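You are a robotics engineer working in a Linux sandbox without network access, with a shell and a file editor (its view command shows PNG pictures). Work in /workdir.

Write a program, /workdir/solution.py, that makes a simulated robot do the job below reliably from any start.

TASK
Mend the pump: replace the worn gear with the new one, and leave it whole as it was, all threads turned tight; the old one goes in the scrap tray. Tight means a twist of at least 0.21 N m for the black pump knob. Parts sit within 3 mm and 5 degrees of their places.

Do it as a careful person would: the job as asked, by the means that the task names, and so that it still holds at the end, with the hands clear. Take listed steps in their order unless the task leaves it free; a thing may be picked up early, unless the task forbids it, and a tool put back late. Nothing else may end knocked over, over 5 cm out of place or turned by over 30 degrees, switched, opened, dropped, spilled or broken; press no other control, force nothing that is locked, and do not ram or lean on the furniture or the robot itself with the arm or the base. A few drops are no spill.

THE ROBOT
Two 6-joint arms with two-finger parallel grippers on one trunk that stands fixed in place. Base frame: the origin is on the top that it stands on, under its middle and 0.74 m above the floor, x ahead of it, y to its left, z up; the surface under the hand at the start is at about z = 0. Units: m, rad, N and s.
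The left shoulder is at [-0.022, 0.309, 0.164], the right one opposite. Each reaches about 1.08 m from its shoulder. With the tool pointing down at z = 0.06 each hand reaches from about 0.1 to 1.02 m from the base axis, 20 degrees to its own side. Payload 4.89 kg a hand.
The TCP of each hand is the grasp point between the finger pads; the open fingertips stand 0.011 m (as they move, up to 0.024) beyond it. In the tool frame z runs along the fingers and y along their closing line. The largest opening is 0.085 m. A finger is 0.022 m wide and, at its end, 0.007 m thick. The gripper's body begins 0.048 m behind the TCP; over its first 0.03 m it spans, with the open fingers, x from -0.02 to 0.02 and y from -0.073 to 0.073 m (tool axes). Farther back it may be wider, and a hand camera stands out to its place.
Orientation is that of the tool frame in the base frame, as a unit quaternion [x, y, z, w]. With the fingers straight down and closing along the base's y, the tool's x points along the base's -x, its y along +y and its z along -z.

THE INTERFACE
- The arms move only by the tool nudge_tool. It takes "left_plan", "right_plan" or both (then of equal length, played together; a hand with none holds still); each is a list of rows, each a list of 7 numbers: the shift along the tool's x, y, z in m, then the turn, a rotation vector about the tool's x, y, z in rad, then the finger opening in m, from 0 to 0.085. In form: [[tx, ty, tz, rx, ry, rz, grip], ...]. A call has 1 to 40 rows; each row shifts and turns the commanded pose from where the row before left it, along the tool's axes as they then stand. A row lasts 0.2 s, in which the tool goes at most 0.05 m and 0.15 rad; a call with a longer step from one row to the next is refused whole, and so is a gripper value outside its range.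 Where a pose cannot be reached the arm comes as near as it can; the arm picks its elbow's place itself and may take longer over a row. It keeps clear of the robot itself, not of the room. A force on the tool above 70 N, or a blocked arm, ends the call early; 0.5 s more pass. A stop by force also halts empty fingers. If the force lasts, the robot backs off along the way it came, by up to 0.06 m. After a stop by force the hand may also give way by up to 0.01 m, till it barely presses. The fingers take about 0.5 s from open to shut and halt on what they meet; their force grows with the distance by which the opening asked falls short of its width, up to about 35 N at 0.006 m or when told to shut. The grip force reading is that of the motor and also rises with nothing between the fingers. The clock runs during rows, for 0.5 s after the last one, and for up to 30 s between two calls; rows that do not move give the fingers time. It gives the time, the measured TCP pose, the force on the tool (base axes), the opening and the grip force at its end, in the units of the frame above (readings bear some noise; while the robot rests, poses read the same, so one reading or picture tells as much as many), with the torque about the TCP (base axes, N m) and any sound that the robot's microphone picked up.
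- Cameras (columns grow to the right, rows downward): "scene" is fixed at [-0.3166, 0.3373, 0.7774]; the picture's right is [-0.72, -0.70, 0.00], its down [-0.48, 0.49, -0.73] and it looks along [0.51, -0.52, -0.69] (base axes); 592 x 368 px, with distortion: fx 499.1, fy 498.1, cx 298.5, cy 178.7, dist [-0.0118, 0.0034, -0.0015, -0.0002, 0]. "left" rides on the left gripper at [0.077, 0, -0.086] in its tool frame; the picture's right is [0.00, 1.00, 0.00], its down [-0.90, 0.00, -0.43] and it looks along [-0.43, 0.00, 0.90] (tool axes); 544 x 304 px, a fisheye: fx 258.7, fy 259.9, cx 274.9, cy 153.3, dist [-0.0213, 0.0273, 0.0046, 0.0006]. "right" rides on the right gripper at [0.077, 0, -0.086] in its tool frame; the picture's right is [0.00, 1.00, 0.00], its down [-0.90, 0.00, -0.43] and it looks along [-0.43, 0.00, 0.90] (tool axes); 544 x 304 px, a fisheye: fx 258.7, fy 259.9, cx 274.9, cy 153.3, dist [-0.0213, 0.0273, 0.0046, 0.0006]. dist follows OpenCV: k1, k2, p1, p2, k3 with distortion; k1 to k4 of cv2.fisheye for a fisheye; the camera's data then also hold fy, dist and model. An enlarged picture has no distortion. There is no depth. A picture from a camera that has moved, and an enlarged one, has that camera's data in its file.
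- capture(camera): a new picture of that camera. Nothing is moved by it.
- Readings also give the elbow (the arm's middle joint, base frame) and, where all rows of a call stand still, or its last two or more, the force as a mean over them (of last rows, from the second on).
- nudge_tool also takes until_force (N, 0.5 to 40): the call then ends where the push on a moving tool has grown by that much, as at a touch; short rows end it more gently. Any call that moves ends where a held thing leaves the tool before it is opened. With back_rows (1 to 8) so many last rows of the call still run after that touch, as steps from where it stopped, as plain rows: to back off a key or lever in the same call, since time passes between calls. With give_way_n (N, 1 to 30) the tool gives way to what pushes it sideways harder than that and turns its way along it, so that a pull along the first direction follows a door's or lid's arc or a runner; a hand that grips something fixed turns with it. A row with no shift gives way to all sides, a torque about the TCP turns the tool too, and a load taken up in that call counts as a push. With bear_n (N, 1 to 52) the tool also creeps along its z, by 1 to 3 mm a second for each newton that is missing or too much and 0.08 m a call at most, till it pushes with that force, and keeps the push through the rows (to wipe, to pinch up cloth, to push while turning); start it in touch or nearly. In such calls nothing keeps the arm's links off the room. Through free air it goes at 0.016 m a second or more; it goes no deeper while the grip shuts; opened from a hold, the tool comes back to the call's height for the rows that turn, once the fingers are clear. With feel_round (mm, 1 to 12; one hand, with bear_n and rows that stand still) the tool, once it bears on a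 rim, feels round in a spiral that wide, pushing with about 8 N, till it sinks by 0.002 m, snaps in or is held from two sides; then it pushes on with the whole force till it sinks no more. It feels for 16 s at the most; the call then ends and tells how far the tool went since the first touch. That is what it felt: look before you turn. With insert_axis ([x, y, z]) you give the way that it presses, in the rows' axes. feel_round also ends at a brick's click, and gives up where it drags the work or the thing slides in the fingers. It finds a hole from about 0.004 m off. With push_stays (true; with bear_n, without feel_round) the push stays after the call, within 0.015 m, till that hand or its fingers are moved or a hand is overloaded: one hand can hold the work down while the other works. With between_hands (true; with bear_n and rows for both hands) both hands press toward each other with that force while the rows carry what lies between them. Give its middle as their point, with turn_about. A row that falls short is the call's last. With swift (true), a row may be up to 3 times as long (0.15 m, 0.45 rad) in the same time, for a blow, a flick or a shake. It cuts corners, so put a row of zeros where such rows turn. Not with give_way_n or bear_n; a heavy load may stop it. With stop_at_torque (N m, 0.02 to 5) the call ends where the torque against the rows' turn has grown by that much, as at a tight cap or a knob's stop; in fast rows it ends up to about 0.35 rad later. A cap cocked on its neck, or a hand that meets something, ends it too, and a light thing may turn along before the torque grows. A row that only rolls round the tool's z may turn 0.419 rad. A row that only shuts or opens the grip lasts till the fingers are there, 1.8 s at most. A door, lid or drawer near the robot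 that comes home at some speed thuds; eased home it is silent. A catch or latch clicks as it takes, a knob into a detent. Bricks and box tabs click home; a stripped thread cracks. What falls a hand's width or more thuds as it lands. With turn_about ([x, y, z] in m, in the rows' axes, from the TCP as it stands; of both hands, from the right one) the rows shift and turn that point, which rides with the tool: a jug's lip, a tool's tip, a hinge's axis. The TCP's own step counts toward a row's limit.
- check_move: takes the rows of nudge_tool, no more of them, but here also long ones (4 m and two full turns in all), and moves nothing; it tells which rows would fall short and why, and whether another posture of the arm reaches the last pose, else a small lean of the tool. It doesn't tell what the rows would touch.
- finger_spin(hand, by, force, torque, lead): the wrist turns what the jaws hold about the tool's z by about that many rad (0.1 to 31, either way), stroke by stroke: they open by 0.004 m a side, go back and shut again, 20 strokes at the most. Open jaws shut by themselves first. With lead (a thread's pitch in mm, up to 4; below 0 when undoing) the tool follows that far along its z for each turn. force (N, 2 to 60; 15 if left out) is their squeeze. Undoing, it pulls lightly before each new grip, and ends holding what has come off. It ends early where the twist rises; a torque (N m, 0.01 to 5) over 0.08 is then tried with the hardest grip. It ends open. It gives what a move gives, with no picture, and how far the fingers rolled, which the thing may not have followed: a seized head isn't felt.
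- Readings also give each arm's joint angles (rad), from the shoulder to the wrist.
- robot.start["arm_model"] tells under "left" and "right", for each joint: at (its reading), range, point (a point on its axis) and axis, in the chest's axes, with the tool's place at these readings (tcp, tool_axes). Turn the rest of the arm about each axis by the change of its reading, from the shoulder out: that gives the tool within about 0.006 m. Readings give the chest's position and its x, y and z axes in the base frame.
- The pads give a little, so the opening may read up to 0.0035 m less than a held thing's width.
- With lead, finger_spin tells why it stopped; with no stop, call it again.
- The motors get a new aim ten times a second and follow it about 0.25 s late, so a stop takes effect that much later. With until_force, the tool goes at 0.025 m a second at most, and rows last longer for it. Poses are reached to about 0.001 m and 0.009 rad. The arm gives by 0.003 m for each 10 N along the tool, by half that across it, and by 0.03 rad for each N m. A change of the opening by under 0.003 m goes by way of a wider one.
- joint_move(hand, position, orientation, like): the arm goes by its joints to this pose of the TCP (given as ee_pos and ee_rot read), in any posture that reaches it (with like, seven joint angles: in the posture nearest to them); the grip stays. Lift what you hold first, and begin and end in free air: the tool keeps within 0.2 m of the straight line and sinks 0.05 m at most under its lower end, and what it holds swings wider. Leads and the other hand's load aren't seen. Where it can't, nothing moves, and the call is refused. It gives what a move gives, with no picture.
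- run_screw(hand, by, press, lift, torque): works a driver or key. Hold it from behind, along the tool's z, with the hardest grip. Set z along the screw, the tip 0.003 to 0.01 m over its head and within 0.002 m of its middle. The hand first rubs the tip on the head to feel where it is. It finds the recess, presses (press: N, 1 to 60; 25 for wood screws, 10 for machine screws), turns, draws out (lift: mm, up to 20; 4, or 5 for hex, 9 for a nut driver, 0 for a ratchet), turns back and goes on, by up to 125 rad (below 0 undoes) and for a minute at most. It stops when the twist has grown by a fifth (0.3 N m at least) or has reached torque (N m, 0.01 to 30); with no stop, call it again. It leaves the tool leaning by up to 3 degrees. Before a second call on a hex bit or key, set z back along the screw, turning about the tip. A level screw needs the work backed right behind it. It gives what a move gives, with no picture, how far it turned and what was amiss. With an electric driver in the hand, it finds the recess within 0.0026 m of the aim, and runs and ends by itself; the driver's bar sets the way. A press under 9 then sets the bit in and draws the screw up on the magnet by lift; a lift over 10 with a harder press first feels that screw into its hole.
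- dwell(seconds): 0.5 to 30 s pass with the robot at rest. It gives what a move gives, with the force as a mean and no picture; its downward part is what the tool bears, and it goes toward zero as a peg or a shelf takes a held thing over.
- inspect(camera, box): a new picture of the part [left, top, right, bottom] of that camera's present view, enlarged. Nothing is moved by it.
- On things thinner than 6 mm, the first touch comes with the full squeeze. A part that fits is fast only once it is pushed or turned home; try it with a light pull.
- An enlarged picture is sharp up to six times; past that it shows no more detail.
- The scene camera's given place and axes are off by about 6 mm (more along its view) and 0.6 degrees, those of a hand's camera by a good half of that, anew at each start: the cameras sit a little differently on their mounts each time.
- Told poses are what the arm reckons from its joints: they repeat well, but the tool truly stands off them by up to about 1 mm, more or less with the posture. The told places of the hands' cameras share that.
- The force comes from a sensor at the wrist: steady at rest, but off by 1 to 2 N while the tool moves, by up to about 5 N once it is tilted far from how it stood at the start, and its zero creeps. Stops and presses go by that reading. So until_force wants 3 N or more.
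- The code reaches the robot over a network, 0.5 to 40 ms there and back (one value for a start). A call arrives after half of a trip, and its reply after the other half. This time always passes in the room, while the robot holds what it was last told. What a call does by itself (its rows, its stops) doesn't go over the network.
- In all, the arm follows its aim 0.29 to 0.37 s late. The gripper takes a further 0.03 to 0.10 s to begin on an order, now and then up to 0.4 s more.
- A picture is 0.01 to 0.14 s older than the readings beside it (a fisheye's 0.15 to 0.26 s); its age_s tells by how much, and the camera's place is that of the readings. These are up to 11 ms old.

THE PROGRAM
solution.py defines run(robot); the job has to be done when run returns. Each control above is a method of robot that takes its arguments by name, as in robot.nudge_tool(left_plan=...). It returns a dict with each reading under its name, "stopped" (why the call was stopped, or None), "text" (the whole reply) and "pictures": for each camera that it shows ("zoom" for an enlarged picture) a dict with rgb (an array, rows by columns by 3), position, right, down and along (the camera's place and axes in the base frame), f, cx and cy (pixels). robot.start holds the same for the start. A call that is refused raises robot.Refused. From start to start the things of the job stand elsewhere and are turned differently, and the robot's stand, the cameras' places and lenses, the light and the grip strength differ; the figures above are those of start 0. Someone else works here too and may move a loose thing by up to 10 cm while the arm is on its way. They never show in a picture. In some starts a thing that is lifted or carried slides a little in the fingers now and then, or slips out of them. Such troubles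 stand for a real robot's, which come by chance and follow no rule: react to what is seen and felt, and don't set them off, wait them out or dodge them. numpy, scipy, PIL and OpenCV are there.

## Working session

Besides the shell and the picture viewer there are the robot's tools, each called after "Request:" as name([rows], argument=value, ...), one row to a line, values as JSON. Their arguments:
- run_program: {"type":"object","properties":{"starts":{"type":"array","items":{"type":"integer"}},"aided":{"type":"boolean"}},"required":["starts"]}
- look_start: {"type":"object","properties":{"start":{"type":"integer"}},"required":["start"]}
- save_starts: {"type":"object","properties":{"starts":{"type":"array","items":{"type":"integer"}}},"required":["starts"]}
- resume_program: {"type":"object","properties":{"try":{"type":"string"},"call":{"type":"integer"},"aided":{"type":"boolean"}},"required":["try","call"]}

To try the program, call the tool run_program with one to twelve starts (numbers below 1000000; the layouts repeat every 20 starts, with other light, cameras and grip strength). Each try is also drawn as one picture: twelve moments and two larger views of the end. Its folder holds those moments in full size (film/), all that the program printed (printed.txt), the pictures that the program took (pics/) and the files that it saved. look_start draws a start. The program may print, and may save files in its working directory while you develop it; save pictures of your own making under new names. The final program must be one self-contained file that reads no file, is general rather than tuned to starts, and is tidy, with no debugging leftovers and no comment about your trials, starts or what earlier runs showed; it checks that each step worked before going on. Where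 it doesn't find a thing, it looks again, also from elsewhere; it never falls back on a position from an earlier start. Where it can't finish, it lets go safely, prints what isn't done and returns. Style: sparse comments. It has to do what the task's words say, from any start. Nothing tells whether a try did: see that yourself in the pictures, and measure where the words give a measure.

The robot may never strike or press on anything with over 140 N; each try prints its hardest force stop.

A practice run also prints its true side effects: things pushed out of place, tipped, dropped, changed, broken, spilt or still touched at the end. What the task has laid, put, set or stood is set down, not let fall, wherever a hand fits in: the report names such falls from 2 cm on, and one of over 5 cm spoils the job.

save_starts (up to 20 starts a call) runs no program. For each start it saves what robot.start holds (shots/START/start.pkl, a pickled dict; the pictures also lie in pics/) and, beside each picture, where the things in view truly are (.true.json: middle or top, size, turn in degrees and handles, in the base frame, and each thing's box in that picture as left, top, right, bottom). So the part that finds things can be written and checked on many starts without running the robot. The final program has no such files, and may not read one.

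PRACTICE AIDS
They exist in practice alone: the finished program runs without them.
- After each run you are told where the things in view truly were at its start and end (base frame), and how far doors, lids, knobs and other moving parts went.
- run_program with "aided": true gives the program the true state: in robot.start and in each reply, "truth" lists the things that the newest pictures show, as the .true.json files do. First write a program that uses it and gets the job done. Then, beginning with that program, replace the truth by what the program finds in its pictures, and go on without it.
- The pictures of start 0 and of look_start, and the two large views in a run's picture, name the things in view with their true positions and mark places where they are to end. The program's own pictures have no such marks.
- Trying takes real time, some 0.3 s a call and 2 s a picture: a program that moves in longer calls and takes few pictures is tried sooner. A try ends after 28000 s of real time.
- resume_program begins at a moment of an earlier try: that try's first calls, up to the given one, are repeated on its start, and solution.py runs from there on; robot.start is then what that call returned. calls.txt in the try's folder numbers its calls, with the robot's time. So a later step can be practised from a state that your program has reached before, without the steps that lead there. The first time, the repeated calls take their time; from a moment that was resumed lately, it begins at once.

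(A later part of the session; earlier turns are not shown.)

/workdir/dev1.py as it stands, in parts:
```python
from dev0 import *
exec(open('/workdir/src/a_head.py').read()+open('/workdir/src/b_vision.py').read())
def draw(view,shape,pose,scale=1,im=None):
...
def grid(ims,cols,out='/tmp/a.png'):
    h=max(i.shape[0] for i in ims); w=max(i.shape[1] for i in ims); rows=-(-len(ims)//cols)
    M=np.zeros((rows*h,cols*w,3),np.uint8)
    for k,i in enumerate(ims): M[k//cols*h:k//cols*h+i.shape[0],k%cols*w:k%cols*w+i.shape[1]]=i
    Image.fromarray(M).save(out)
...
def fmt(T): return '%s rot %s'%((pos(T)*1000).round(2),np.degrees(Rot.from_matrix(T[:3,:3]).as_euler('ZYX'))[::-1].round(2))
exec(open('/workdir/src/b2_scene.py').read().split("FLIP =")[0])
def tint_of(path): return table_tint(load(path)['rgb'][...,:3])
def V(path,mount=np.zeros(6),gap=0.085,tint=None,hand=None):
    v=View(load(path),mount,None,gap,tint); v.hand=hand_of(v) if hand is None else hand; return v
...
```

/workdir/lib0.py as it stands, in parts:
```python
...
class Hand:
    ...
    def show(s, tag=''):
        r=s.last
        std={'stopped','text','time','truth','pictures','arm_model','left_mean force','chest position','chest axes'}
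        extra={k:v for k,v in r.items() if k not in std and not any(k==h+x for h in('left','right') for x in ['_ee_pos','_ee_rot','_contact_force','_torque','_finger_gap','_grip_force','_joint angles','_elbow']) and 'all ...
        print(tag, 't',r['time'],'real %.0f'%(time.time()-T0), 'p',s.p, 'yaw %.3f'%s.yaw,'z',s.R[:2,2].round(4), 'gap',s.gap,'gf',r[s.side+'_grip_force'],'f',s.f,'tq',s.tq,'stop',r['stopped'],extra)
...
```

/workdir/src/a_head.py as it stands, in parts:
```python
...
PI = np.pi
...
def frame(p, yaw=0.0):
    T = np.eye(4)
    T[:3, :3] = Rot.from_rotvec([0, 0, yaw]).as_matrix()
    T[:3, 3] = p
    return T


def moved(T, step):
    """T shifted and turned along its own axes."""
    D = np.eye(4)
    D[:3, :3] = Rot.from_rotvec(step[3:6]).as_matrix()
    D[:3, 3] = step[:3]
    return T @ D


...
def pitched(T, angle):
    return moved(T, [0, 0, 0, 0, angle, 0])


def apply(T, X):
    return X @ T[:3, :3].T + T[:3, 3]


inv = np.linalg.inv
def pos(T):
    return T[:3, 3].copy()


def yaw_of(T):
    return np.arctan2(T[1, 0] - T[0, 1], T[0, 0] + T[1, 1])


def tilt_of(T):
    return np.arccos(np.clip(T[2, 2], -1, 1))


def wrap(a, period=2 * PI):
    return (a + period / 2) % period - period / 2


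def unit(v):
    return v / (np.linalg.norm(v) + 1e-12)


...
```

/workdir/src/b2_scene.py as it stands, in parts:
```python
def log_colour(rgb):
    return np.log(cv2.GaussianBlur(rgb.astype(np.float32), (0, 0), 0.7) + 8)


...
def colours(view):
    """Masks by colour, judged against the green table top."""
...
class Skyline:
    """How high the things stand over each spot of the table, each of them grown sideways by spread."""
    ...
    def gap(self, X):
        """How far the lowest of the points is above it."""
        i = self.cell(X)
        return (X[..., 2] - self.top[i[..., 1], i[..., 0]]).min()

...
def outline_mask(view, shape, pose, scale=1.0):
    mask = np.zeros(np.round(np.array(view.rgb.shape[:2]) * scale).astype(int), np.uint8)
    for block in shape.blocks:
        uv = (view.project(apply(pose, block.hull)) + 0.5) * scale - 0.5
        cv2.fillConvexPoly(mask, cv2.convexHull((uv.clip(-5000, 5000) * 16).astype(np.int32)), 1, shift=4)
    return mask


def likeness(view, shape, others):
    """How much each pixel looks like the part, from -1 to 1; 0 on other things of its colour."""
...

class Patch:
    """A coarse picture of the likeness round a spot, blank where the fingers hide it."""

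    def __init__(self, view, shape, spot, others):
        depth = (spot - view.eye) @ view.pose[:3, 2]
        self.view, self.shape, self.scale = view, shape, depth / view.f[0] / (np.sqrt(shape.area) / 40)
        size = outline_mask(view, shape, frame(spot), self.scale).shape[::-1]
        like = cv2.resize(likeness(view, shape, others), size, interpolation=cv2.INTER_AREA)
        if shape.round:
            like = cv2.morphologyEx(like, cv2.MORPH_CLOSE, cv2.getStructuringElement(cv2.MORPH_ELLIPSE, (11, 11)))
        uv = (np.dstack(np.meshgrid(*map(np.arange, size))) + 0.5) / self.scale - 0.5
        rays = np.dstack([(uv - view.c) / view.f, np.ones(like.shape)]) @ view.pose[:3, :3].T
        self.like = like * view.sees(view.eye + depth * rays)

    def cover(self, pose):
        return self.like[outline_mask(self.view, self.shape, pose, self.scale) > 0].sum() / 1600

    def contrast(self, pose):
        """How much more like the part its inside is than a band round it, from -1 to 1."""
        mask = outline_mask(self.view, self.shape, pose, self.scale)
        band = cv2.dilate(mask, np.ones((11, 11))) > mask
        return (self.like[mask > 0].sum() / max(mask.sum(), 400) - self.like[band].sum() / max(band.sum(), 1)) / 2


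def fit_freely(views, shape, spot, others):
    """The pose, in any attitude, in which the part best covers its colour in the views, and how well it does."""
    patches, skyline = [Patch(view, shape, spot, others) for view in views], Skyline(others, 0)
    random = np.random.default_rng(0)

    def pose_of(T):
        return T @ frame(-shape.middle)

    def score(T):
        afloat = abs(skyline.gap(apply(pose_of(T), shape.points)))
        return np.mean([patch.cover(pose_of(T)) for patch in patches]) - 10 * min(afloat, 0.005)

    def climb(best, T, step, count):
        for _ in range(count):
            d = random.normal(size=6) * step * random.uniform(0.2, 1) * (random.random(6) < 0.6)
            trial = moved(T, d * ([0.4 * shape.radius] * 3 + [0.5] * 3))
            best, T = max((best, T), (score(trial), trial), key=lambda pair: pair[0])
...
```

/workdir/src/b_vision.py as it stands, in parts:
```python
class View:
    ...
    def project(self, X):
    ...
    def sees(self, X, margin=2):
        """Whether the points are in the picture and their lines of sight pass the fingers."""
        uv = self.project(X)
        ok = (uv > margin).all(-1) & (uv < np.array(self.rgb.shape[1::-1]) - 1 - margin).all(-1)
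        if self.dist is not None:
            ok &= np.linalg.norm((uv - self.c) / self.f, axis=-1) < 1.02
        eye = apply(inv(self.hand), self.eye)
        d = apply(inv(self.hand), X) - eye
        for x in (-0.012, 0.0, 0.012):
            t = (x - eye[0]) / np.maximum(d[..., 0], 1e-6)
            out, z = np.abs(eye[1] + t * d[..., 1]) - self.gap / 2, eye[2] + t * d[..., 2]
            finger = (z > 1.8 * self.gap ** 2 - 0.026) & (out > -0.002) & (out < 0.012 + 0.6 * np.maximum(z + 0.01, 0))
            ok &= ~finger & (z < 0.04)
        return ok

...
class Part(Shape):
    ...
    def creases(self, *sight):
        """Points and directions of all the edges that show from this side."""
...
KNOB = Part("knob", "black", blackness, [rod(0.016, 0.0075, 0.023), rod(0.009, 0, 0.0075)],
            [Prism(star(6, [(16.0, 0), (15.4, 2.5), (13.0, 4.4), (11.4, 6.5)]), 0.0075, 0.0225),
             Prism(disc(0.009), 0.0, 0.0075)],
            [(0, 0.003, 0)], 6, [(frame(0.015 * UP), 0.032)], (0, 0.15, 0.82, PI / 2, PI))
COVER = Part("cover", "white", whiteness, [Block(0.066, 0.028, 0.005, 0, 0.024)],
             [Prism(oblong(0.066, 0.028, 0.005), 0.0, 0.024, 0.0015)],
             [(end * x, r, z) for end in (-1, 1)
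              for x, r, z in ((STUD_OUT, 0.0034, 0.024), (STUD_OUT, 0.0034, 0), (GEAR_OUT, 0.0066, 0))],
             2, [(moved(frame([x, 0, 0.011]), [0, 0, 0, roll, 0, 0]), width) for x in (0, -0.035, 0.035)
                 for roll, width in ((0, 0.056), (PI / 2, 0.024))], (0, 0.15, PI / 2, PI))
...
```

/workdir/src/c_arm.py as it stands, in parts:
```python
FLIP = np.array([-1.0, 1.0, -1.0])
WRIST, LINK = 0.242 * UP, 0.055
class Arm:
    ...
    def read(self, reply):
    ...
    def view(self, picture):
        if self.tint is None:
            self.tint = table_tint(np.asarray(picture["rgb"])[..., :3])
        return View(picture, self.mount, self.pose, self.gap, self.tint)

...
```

View /tmp/a.png

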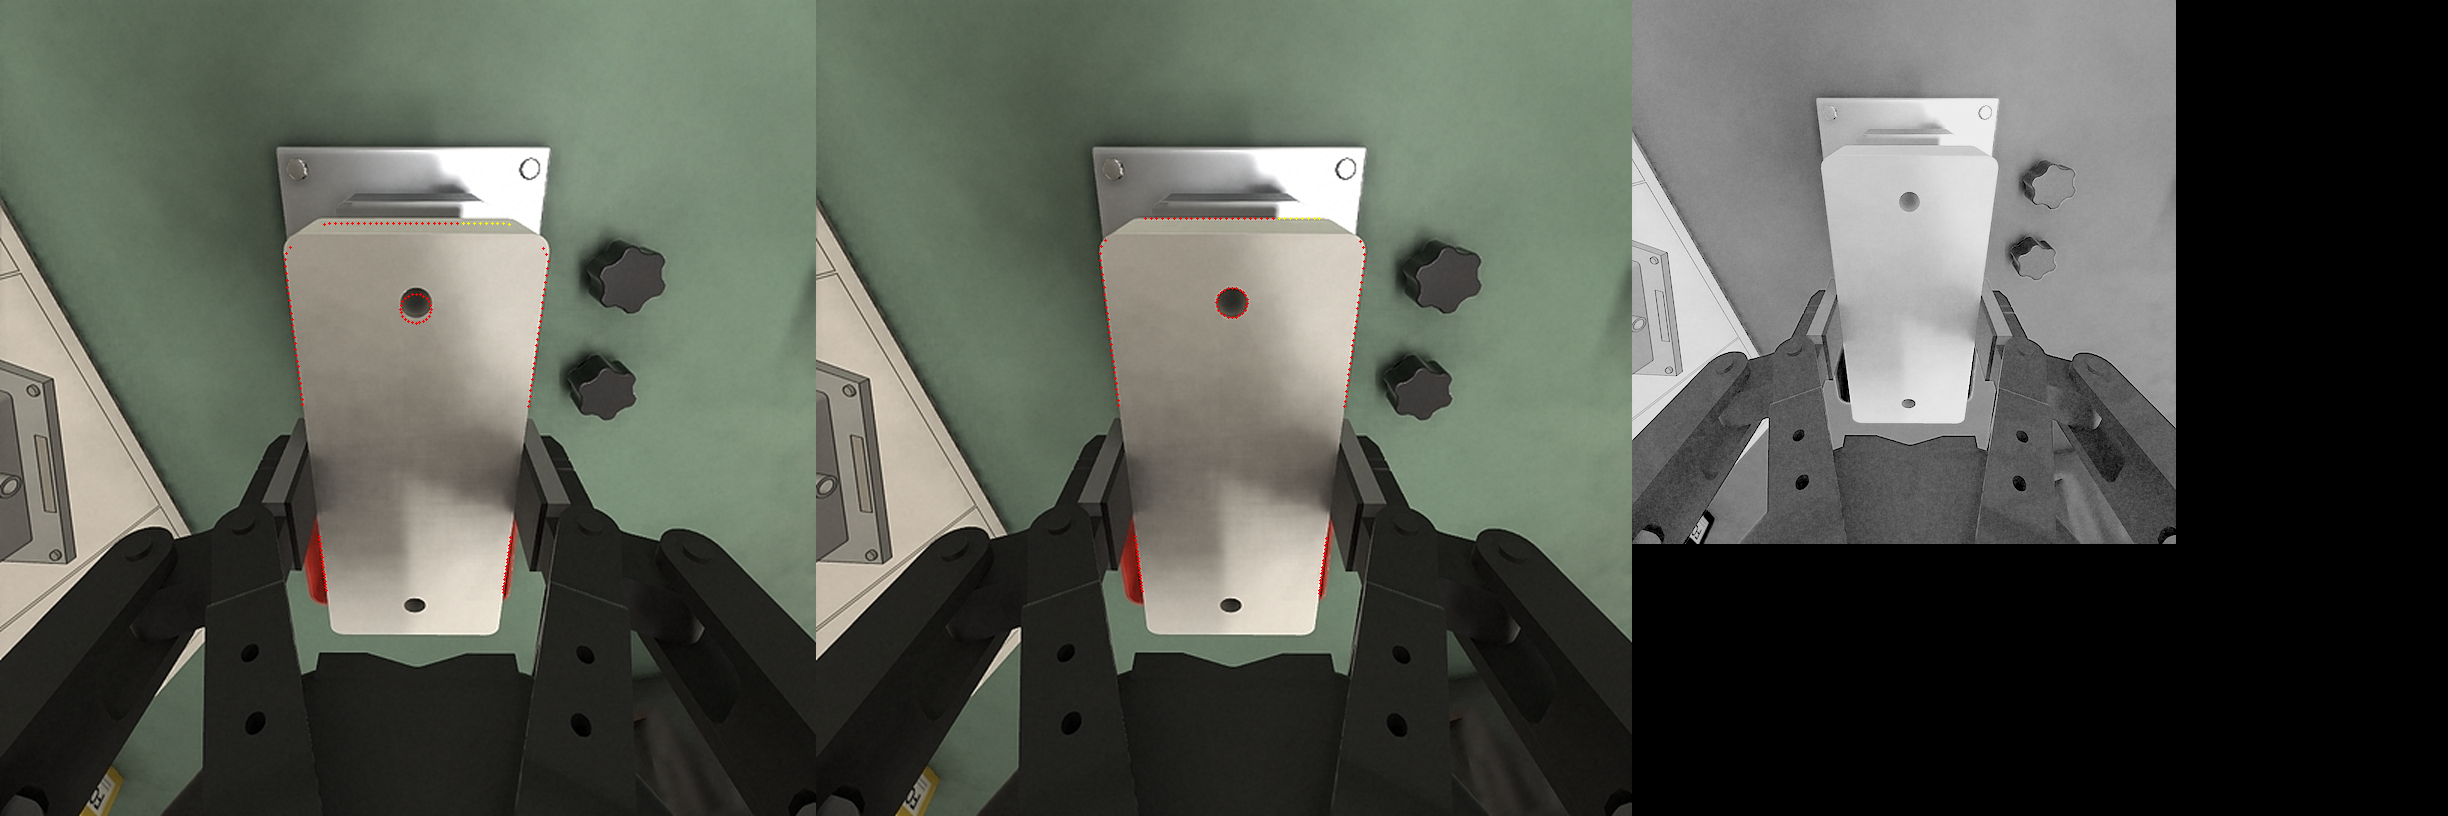

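```bash
cd /workdir && python - <<'E'
p='src/b_vision.py'; s=open(p).read()
s=s.replace("ok &= ~finger & (z < 0.04)","ok &= ~finger & (z < 0.048)")
open(p,'w').write(s)
p='src/b2_scene.py'; s=open(p).read()
i=s.index('class Patch:'); j=s.index("FLIP = np.array") if "FLIP = np.array" in s else len(s)
tail=s[j:]
s=s[:i]+'''class Patch:
    """What a close view tells of a part near a spot: where its colour is, and how far each way of edge is."""

    def __init__(self, view, shape, spot, others):
        self.view, self.shape = view, shape
        depth = (spot - view.eye) @ view.pose[:3, 2]
        self.scale = depth / view.f[0] / (np.sqrt(shape.area) / 40)
        size = outline_mask(view, shape, frame(spot), self.scale).shape[::-1]
        like = cv2.resize(likeness(view, shape, others), size, interpolation=cv2.INTER_AREA)
        if shape.round:
            like = cv2.morphologyEx(like, cv2.MORPH_CLOSE, cv2.getStructuringElement(cv2.MORPH_ELLIPSE, (11, 11)))
        uv = (np.dstack(np.meshgrid(*map(np.arange, size))) + 0.5) / self.scale - 0.5
        rays = np.dstack([(uv - view.c) / view.f, np.ones(like.shape)]) @ view.pose[:3, :3].T
        self.like = like * view.sees(view.eye + depth * rays)
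        self.gaps = edge_gaps(view.rgb) * depth / view.f[0]

    def cover(self, pose):
        return self.like[outline_mask(self.view, self.shape, pose, self.scale) > 0].sum() / 1600

    def hits(self, pose, reach):
        """For each edge point of the part, how near the picture has an edge that runs the same way, from 0 to 1."""
        sight = unit(apply(inv(pose), self.view.eye) - self.shape.middle)
        X, along = self.shape.creases(*np.round(10 * sight))
        uv, ahead = self.view.project(apply(pose, np.array([X, X + 0.001 * along])))
        way = np.round(np.arctan2(*(ahead - uv).T[::-1]) / PI * 12).astype(int) % 12
        u, v = np.round(uv).astype(int).clip(0, np.array(self.gaps.shape[:0:-1]) - 1).T
        return np.maximum(1 - self.gaps[way, v, u] / reach, 0)


def edge_gaps(rgb):
    """For twelve directions, each pixel's distance from the nearest sharp edge that runs about that way."""
    c = cv2.GaussianBlur(np.log(rgb.astype(np.float32) + 20), (0, 0), 1.4)
    c -= 0.8 * cv2.GaussianBlur(c, (0, 0), 5)
    dx, dy = (cv2.Sobel(c, cv2.CV_32F, k, 1 - k) for k in (1, 0))
    edges = cv2.Canny(*((1000 * d).astype(np.int16) for d in (dx, dy)), 50, 100, L2gradient=True) > 0
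    way = 0.5 * np.arctan2(2 * (dx * dy).sum(-1), (dx * dx - dy * dy).sum(-1)) + PI / 2
    return np.array([cv2.distanceTransform((~edges | (np.abs(wrap(way - a, PI)) > 0.3)).astype(np.uint8), cv2.DIST_L2, 5)
                     for a in np.arange(12) * PI / 12])


def fit_freely(views, shape, spot, others):
    """The pose, in any attitude, in which the part best fits the views, and the share of its edges that they show."""
    patches, skyline = [Patch(view, shape, spot, others) for view in views], Skyline(others, 0)
    random, size = np.random.default_rng(0), np.sqrt(shape.area)
    full = np.mean([len(shape.creases(*sight)[0]) for sight in np.eye(3) + 1])

    def score(T, step):
        pose = T @ frame(-shape.middle)
        edges = [(patch.hits(pose, max(0.2 * size * step, 0.001)) - 0.3).sum() / full for patch in patches]
        colour = [patch.cover(pose) for patch in patches]
        afloat = abs(skyline.gap(apply(pose, shape.points)))
        return (2 - 1.5 * step) * np.mean(edges) + (0.3 + 0.7 * step) * np.mean(colour) - 10 * min(afloat, 0.005)

    def climb(T, step, count):
        best = score(T, step)
        for _ in range(count):
            d = random.normal(size=6) * step * random.uniform(0.2, 1) * (random.random(6) < 0.5)
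            trial = moved(T, d * ([0.4 * shape.radius] * 3 + [0.5] * 3))
            best, T = max((best, T), (score(trial, step), trial), key=lambda pair: pair[0])
        return best, T

    def twins(T):
        """T, T turned over and T laid level, each with its lobes turned three ways."""
        level = [pitched(frame(pos(T), yaw_of(pitched(T, tilt))), tilt) for tilt in (0, PI)]
        return [moved(U, [0, 0, 0, 0, 0, spin * shape.period / 3]) for U in (T, pitched(T, PI), *level)
                for spin in range(3 if shape.round else 1)]

    pool = [pitched(frame(spot, yaw), tilt) for tilt in np.linspace(0, PI, 5) for yaw in np.arange(10) * PI / 5]
    for step, count, keep in ((1, 40, 16), (0.5, 100, 4), (0.25, 80, 10), (0.12, 150, 3), (0.04, 200, 1)):
        pool = [T for _, T in sorted((climb(T, step, count) for T in pool), key=lambda pair: -pair[0])[:keep]]
        if step == 0.5:
            pool = [U for T in pool for U in twins(T)]
    pose = pool[0] @ frame(-shape.middle)
    return np.mean([(patch.hits(pose, 0.001) > 0).mean() for patch in patches]), pose
'''+('\n\n'+tail if tail else '\n\n')
open(p,'w').write(s)
E
tail -5 src/b2_scene.py; head -3 src/c_arm.py
cat >> dev1.py <<'E'
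def crease_im(view,shape,pose):
    im=view.rgb.copy(); g=edge_gaps(view.rgb).min(0)==0; im[g]=(im[g]*0.4+[0,150,150]).astype(np.uint8)
    sight=unit(apply(inv(pose),view.eye)-shape.middle); X,_=shape.creases(*np.round(10*sight))
    for u in view.project(apply(pose,X)): cv2.circle(im,(int(round(u[0])),int(round(u[1]))),1,(255,255,0),-1)
    return im
E
cat > t10.py <<'E'
from dev1 import *
import time
ims=[]
for d,mount,shape,fs,spot in (('runs/012_start7/pics/',[-0.29,-2.55,-5.37,6.05,-6.46,-2.47],KNOB,(280,284,287),(132,28,12)),('runs/012_start7/pics/',[-0.29,-2.55,-5.37,6.05,-6.46,-2.47],KNOB,(322,326,329),(108,112,12)),('runs/012_start1/pics/',[1.55,1.35,0.12,-1.36,-7.04,-3.06],COVER,(211,215,218),(108,140,12))):
    tint=tint_of(d+'007_right.png'); vs=[V(d+'%d_zoom.png'%f,np.array(mount)/1000,0.085,tint) for f in fs]
    t=time.time(); s,T=fit_freely(vs,shape,np.array(spot)/1000,[]); print(round(s,2),fmt(T),np.degrees(tilt_of(T)).round(1),time.time()-t)
    ims+=[crease_im(v,shape,T) for v in vs]
grid(ims,3)
E
PYTHONPATH=.:$PYTHONPATH python t10.py
```

```text
            pool = [U for T in pool for U in twins(T)]
    pose = pool[0] @ frame(-shape.middle)
    return np.mean([(patch.hits(pose, 0.001) > 0).mean() for patch in patches]), pose


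FLIP = np.array([-1.0, 1.0, -1.0])
WRIST, LINK = 0.242 * UP, 0.055

0.99 [131.24  26.22   0.33] rot [  2.17  -0.31 -75.33] 2.2 9.589372873306274
0.98 [ 97.64 108.98  16.31] rot [ 93.98  74.87 122.7 ] 91.0 9.456664085388184
0.94 [111.48 138.67   0.59] rot [ -0.35  -0.13 -89.26] 0.4 7.650406837463379
```

View /tmp/a.png

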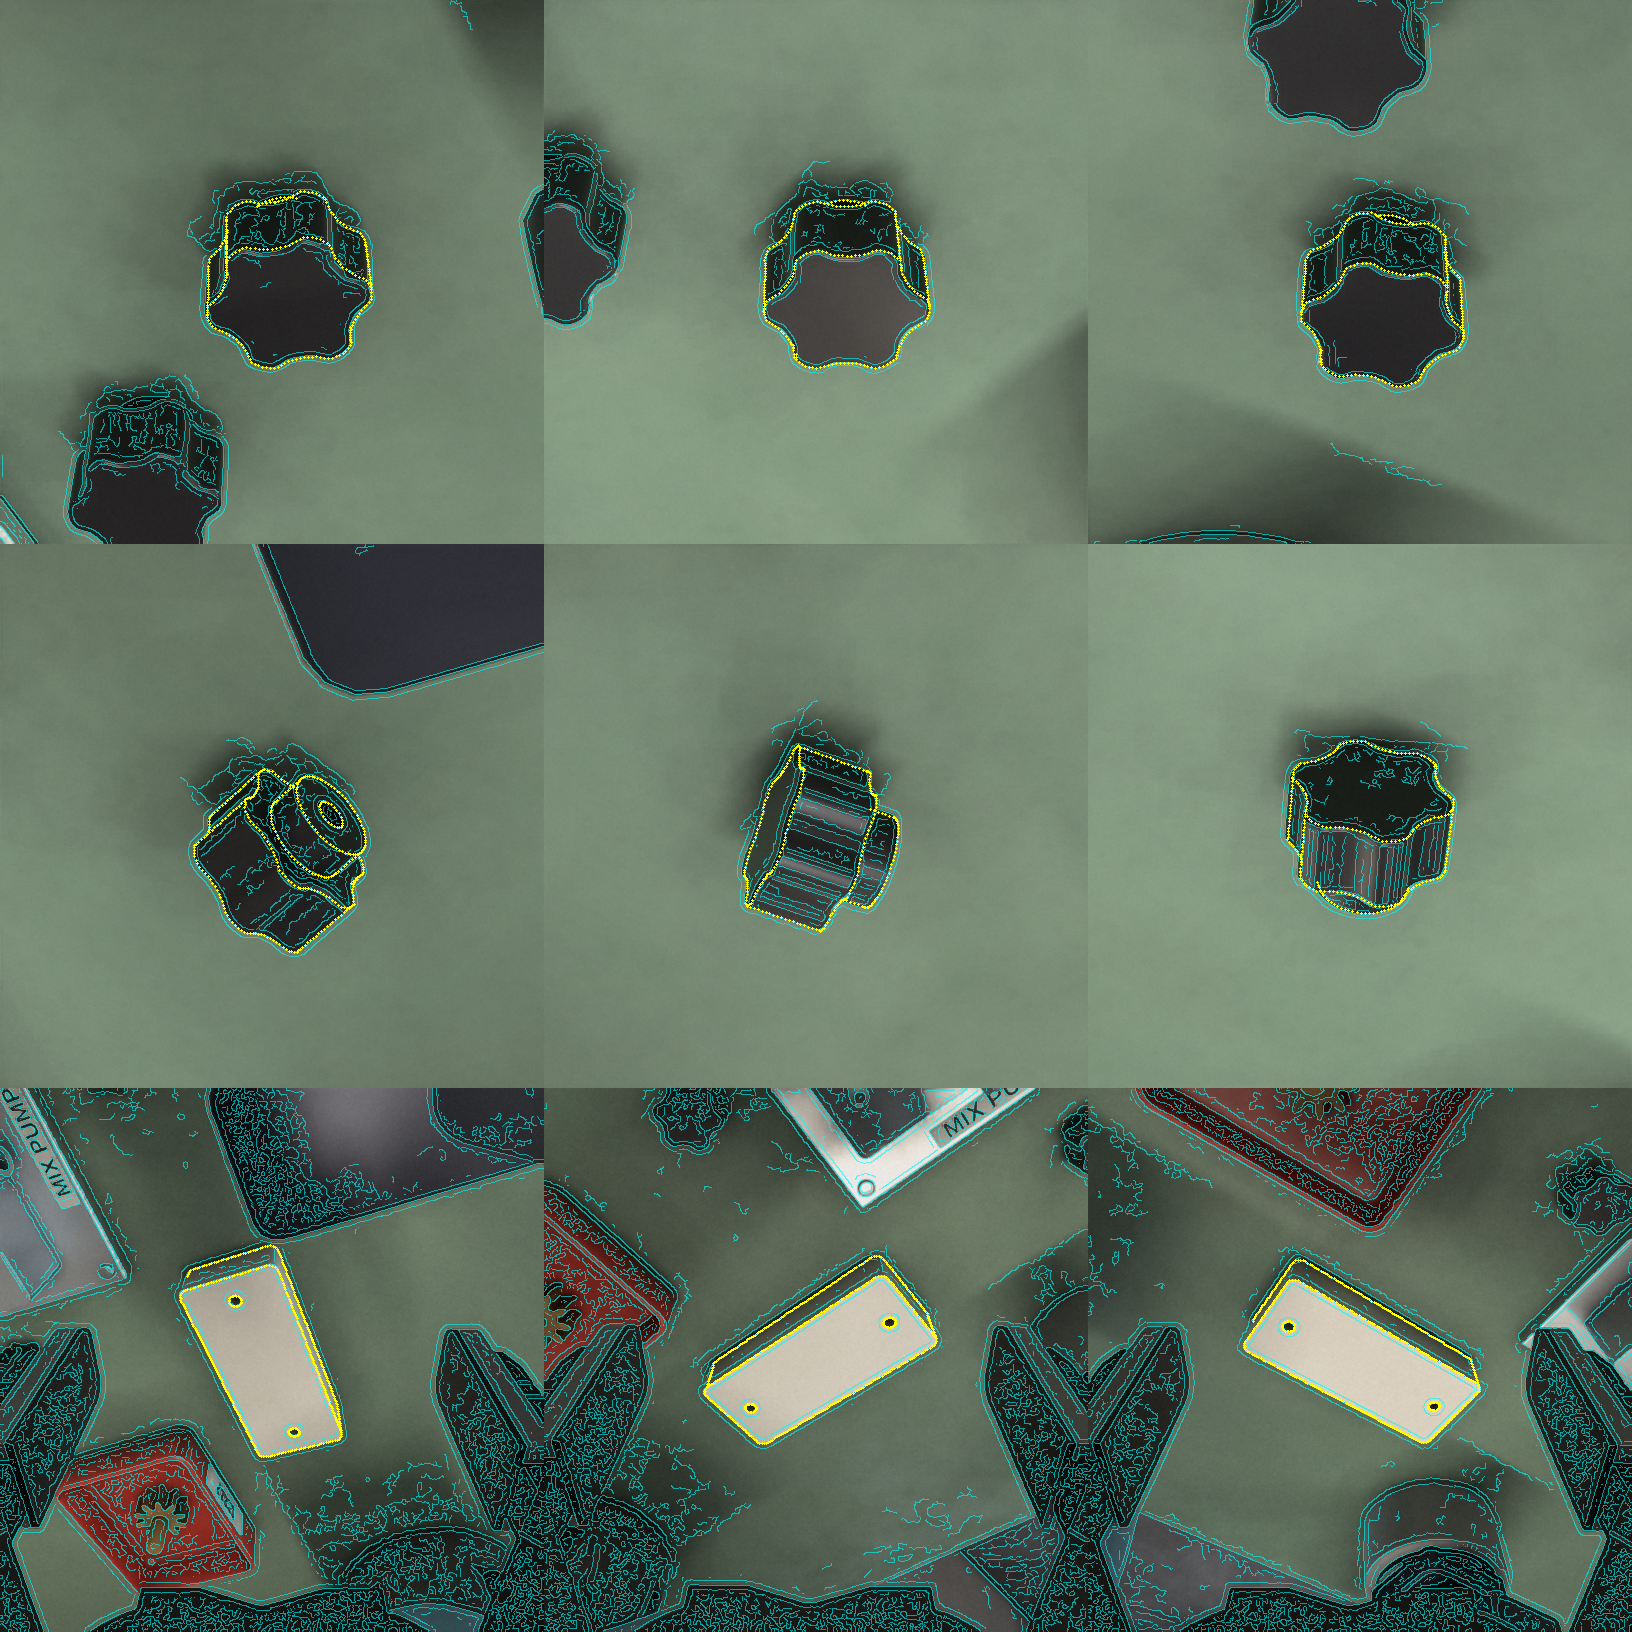

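```bash
cd /workdir && python - <<'E'
p='src/b2_scene.py'; s=open(p).read()
i=s.index('    c = cv2.GaussianBlur(np.log(rgb.astype(np.float32) + 20)'); j=s.index("    way = 0.5 * np.arctan2(2")
s=s[:i]+'''    c = cv2.GaussianBlur(np.log(rgb.astype(np.float32) + 60), (0, 0), 1.5)
    dx, dy = (cv2.Sobel(c, cv2.CV_32F, k, 1 - k) for k in (1, 0))
    level = 1000 * max(0.05, 3.5 * np.median(np.hypot(dx, dy).max(-1)))
    edges = cv2.Canny(*((1000 * d).astype(np.int16) for d in (dx, dy)), level, 2 * level, L2gradient=True) > 0
'''+s[j:]
open(p,'w').write(s)
E
PYTHONPATH=.:$PYTHONPATH python t10.py
```

```text
0.99 [131.23  26.2    0.44] rot [  1.91  -0.31 -75.07] 1.9 7.989491701126099
0.96 [ 97.78 109.11  15.81] rot [ 89.   -45.39 120.08] 89.3 7.91118311882019
0.93 [111.5  138.46   0.83] rot [ -0.33  -0.02 -89.41] 0.3 6.462111711502075
```

View /tmp/a.png

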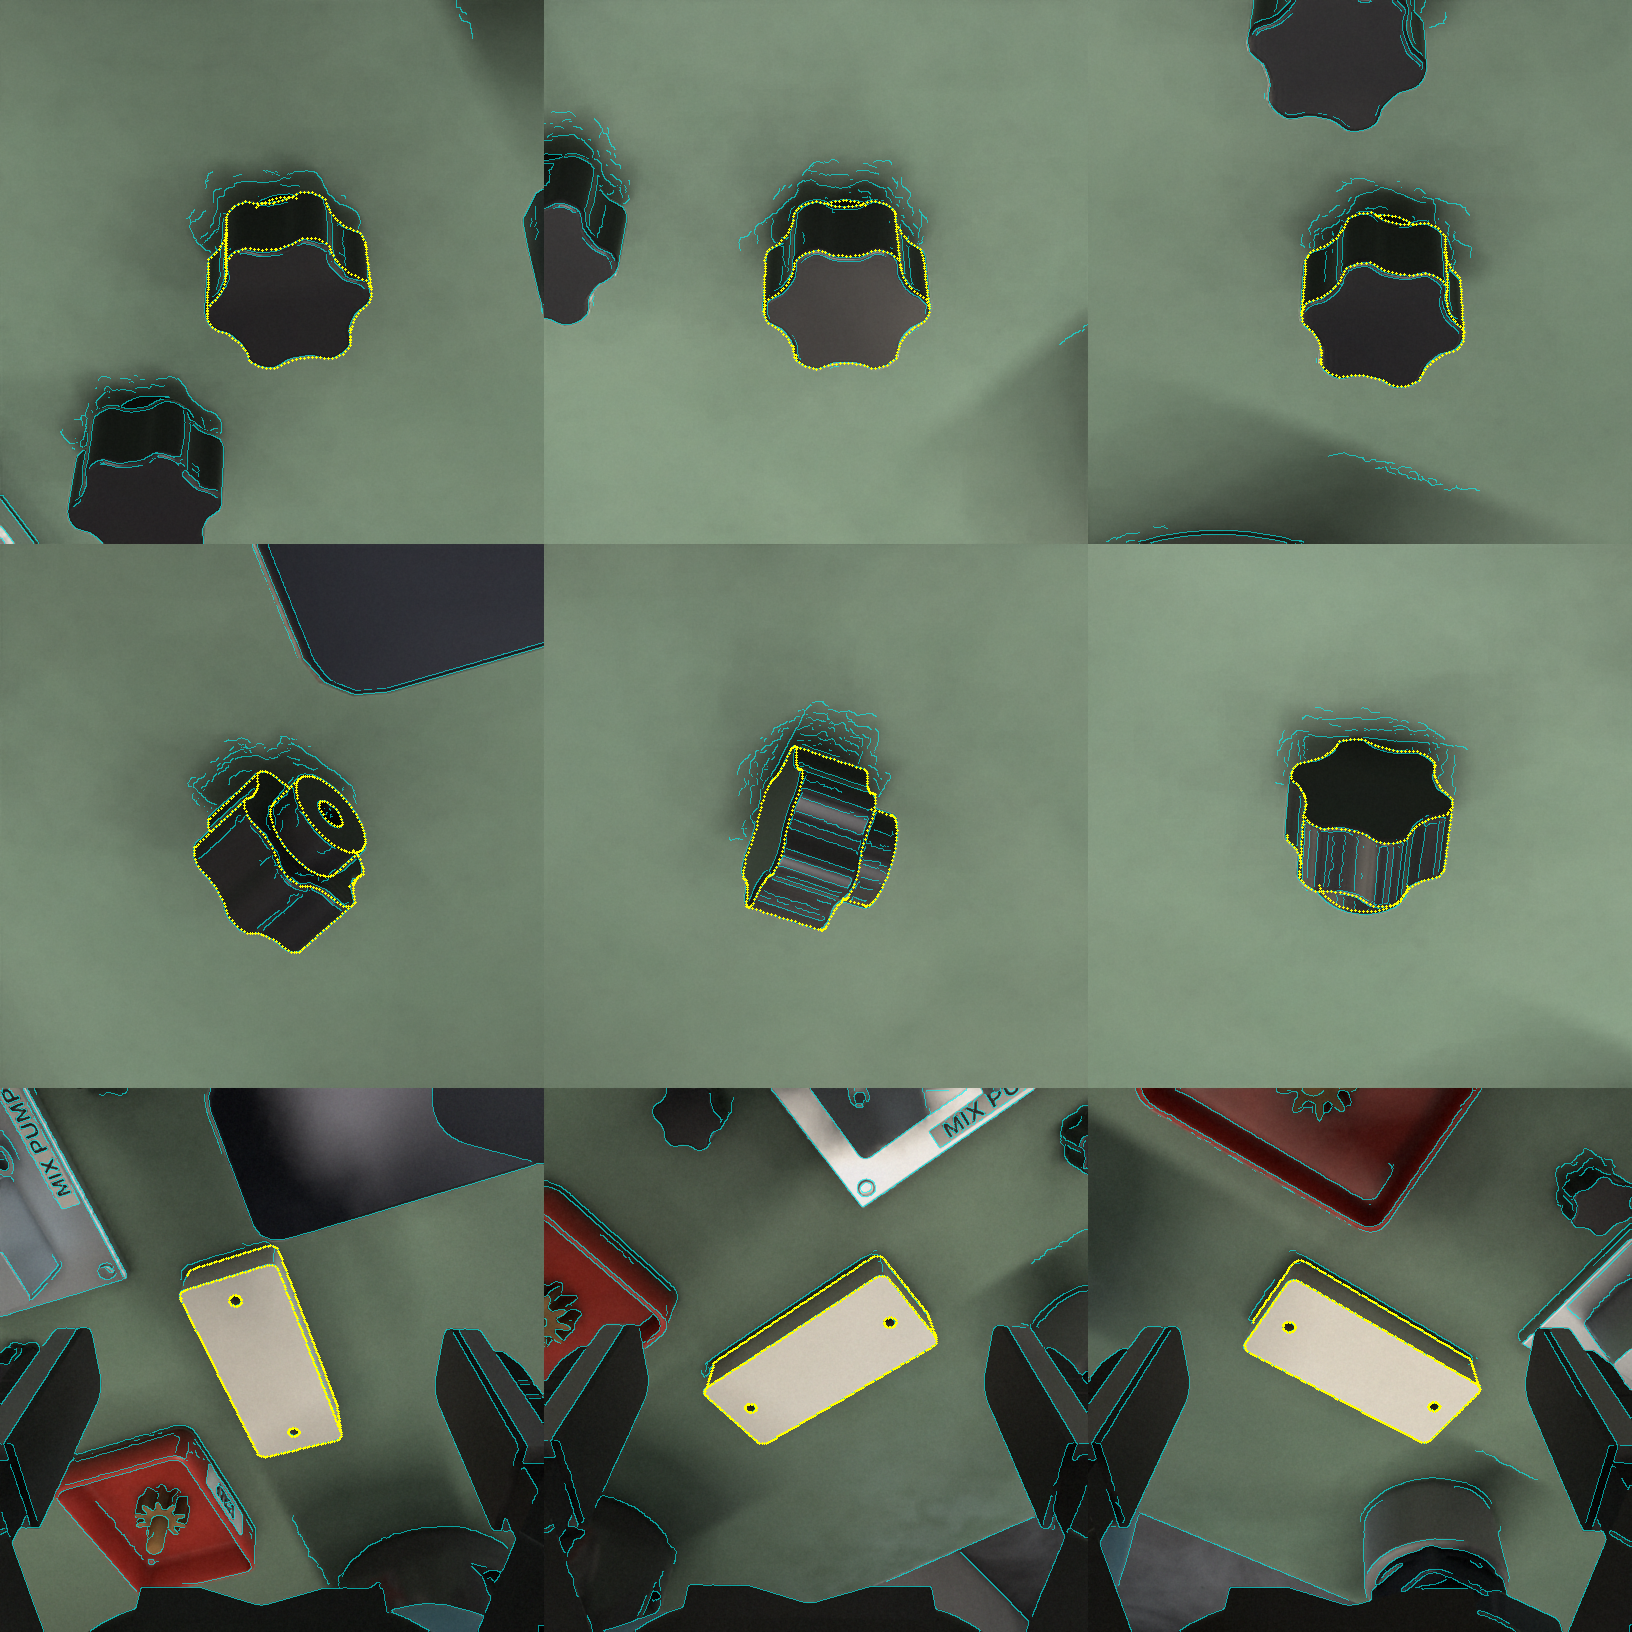

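```bash
cd /workdir && cat > t11.py <<'E'
from dev1 import *
ims=[]
for d,fs,pts in (('runs/012_start7/pics/',('216_right','219_right','238_right','272_left'),[(.131,.026,.022),(.18,.06,.022),(.28,.03,.07)]),('runs/012_start1/pics/',('203_right','206_right'),[(.131,-.049,.022),(.26,.1,.022),(.112,.139,.024)])):
  for f in fs:
    tint=tint_of(d+('007_right.png' if 'right' in f else '012_left.png')); v=V(d+f+'.png',tint=tint)
    c=log_colour(v.rgb)-tint
    for p in pts:
        u=np.round(v.project(np.array(p))).astype(int)
        if 0<=u[1]<304 and 0<=u[0]<544:
            k=c[u[1],u[0]]; print(f,p,'r %.2f b %.2f light %.2f'%(k[0]-k[1],k[2]-k[1],k.mean()))
    m=colours(v); ims+=[v.rgb,(np.dstack([m['black'],m['table']*0.4,m['white']])*255).astype(np.uint8)]
grid(ims,4)
E
PYTHONPATH=.:$PYTHONPATH python t11.py
```

```text
216_right (0.131, 0.026, 0.022) r 0.16 b 0.16 light -0.59
216_right (0.18, 0.06, 0.022) r 0.16 b 0.15 light -0.55
216_right (0.28, 0.03, 0.07) r 0.14 b 0.16 light 0.66
219_right (0.131, 0.026, 0.022) r 0.16 b 0.17 light -0.36
219_right (0.18, 0.06, 0.022) r 0.16 b 0.17 light -0.07
219_right (0.28, 0.03, 0.07) r 0.14 b 0.14 light 0.66
238_right (0.131, 0.026, 0.022) r 0.15 b 0.16 light -0.49
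238_right (0.18, 0.06, 0.022) r 0.16 b 0.17 light -0.03
238_right (0.28, 0.03, 0.07) r 0.14 b 0.16 light 0.66
272_left (0.131, 0.026, 0.022) r 0.15 b 0.16 light -0.48
272_left (0.18, 0.06, 0.022) r 0.14 b 0.17 light -0.19
272_left (0.28, 0.03, 0.07) r 0.16 b 0.11 light 0.70
203_right (0.131, -0.049, 0.022) r 0.19 b 0.12 light -0.24
203_right (0.26, 0.1, 0.022) r 0.19 b 0.14 light -0.82
203_right (0.112, 0.139, 0.024) r 0.13 b 0.12 light 0.75
206_right (0.131, -0.049, 0.022) r 0.21 b 0.11 light -0.11
206_right (0.26, 0.1, 0.022) r 0.18 b 0.13 light -0.30
206_right (0.112, 0.139, 0.024) r 0.17 b 0.11 light 0.70
```

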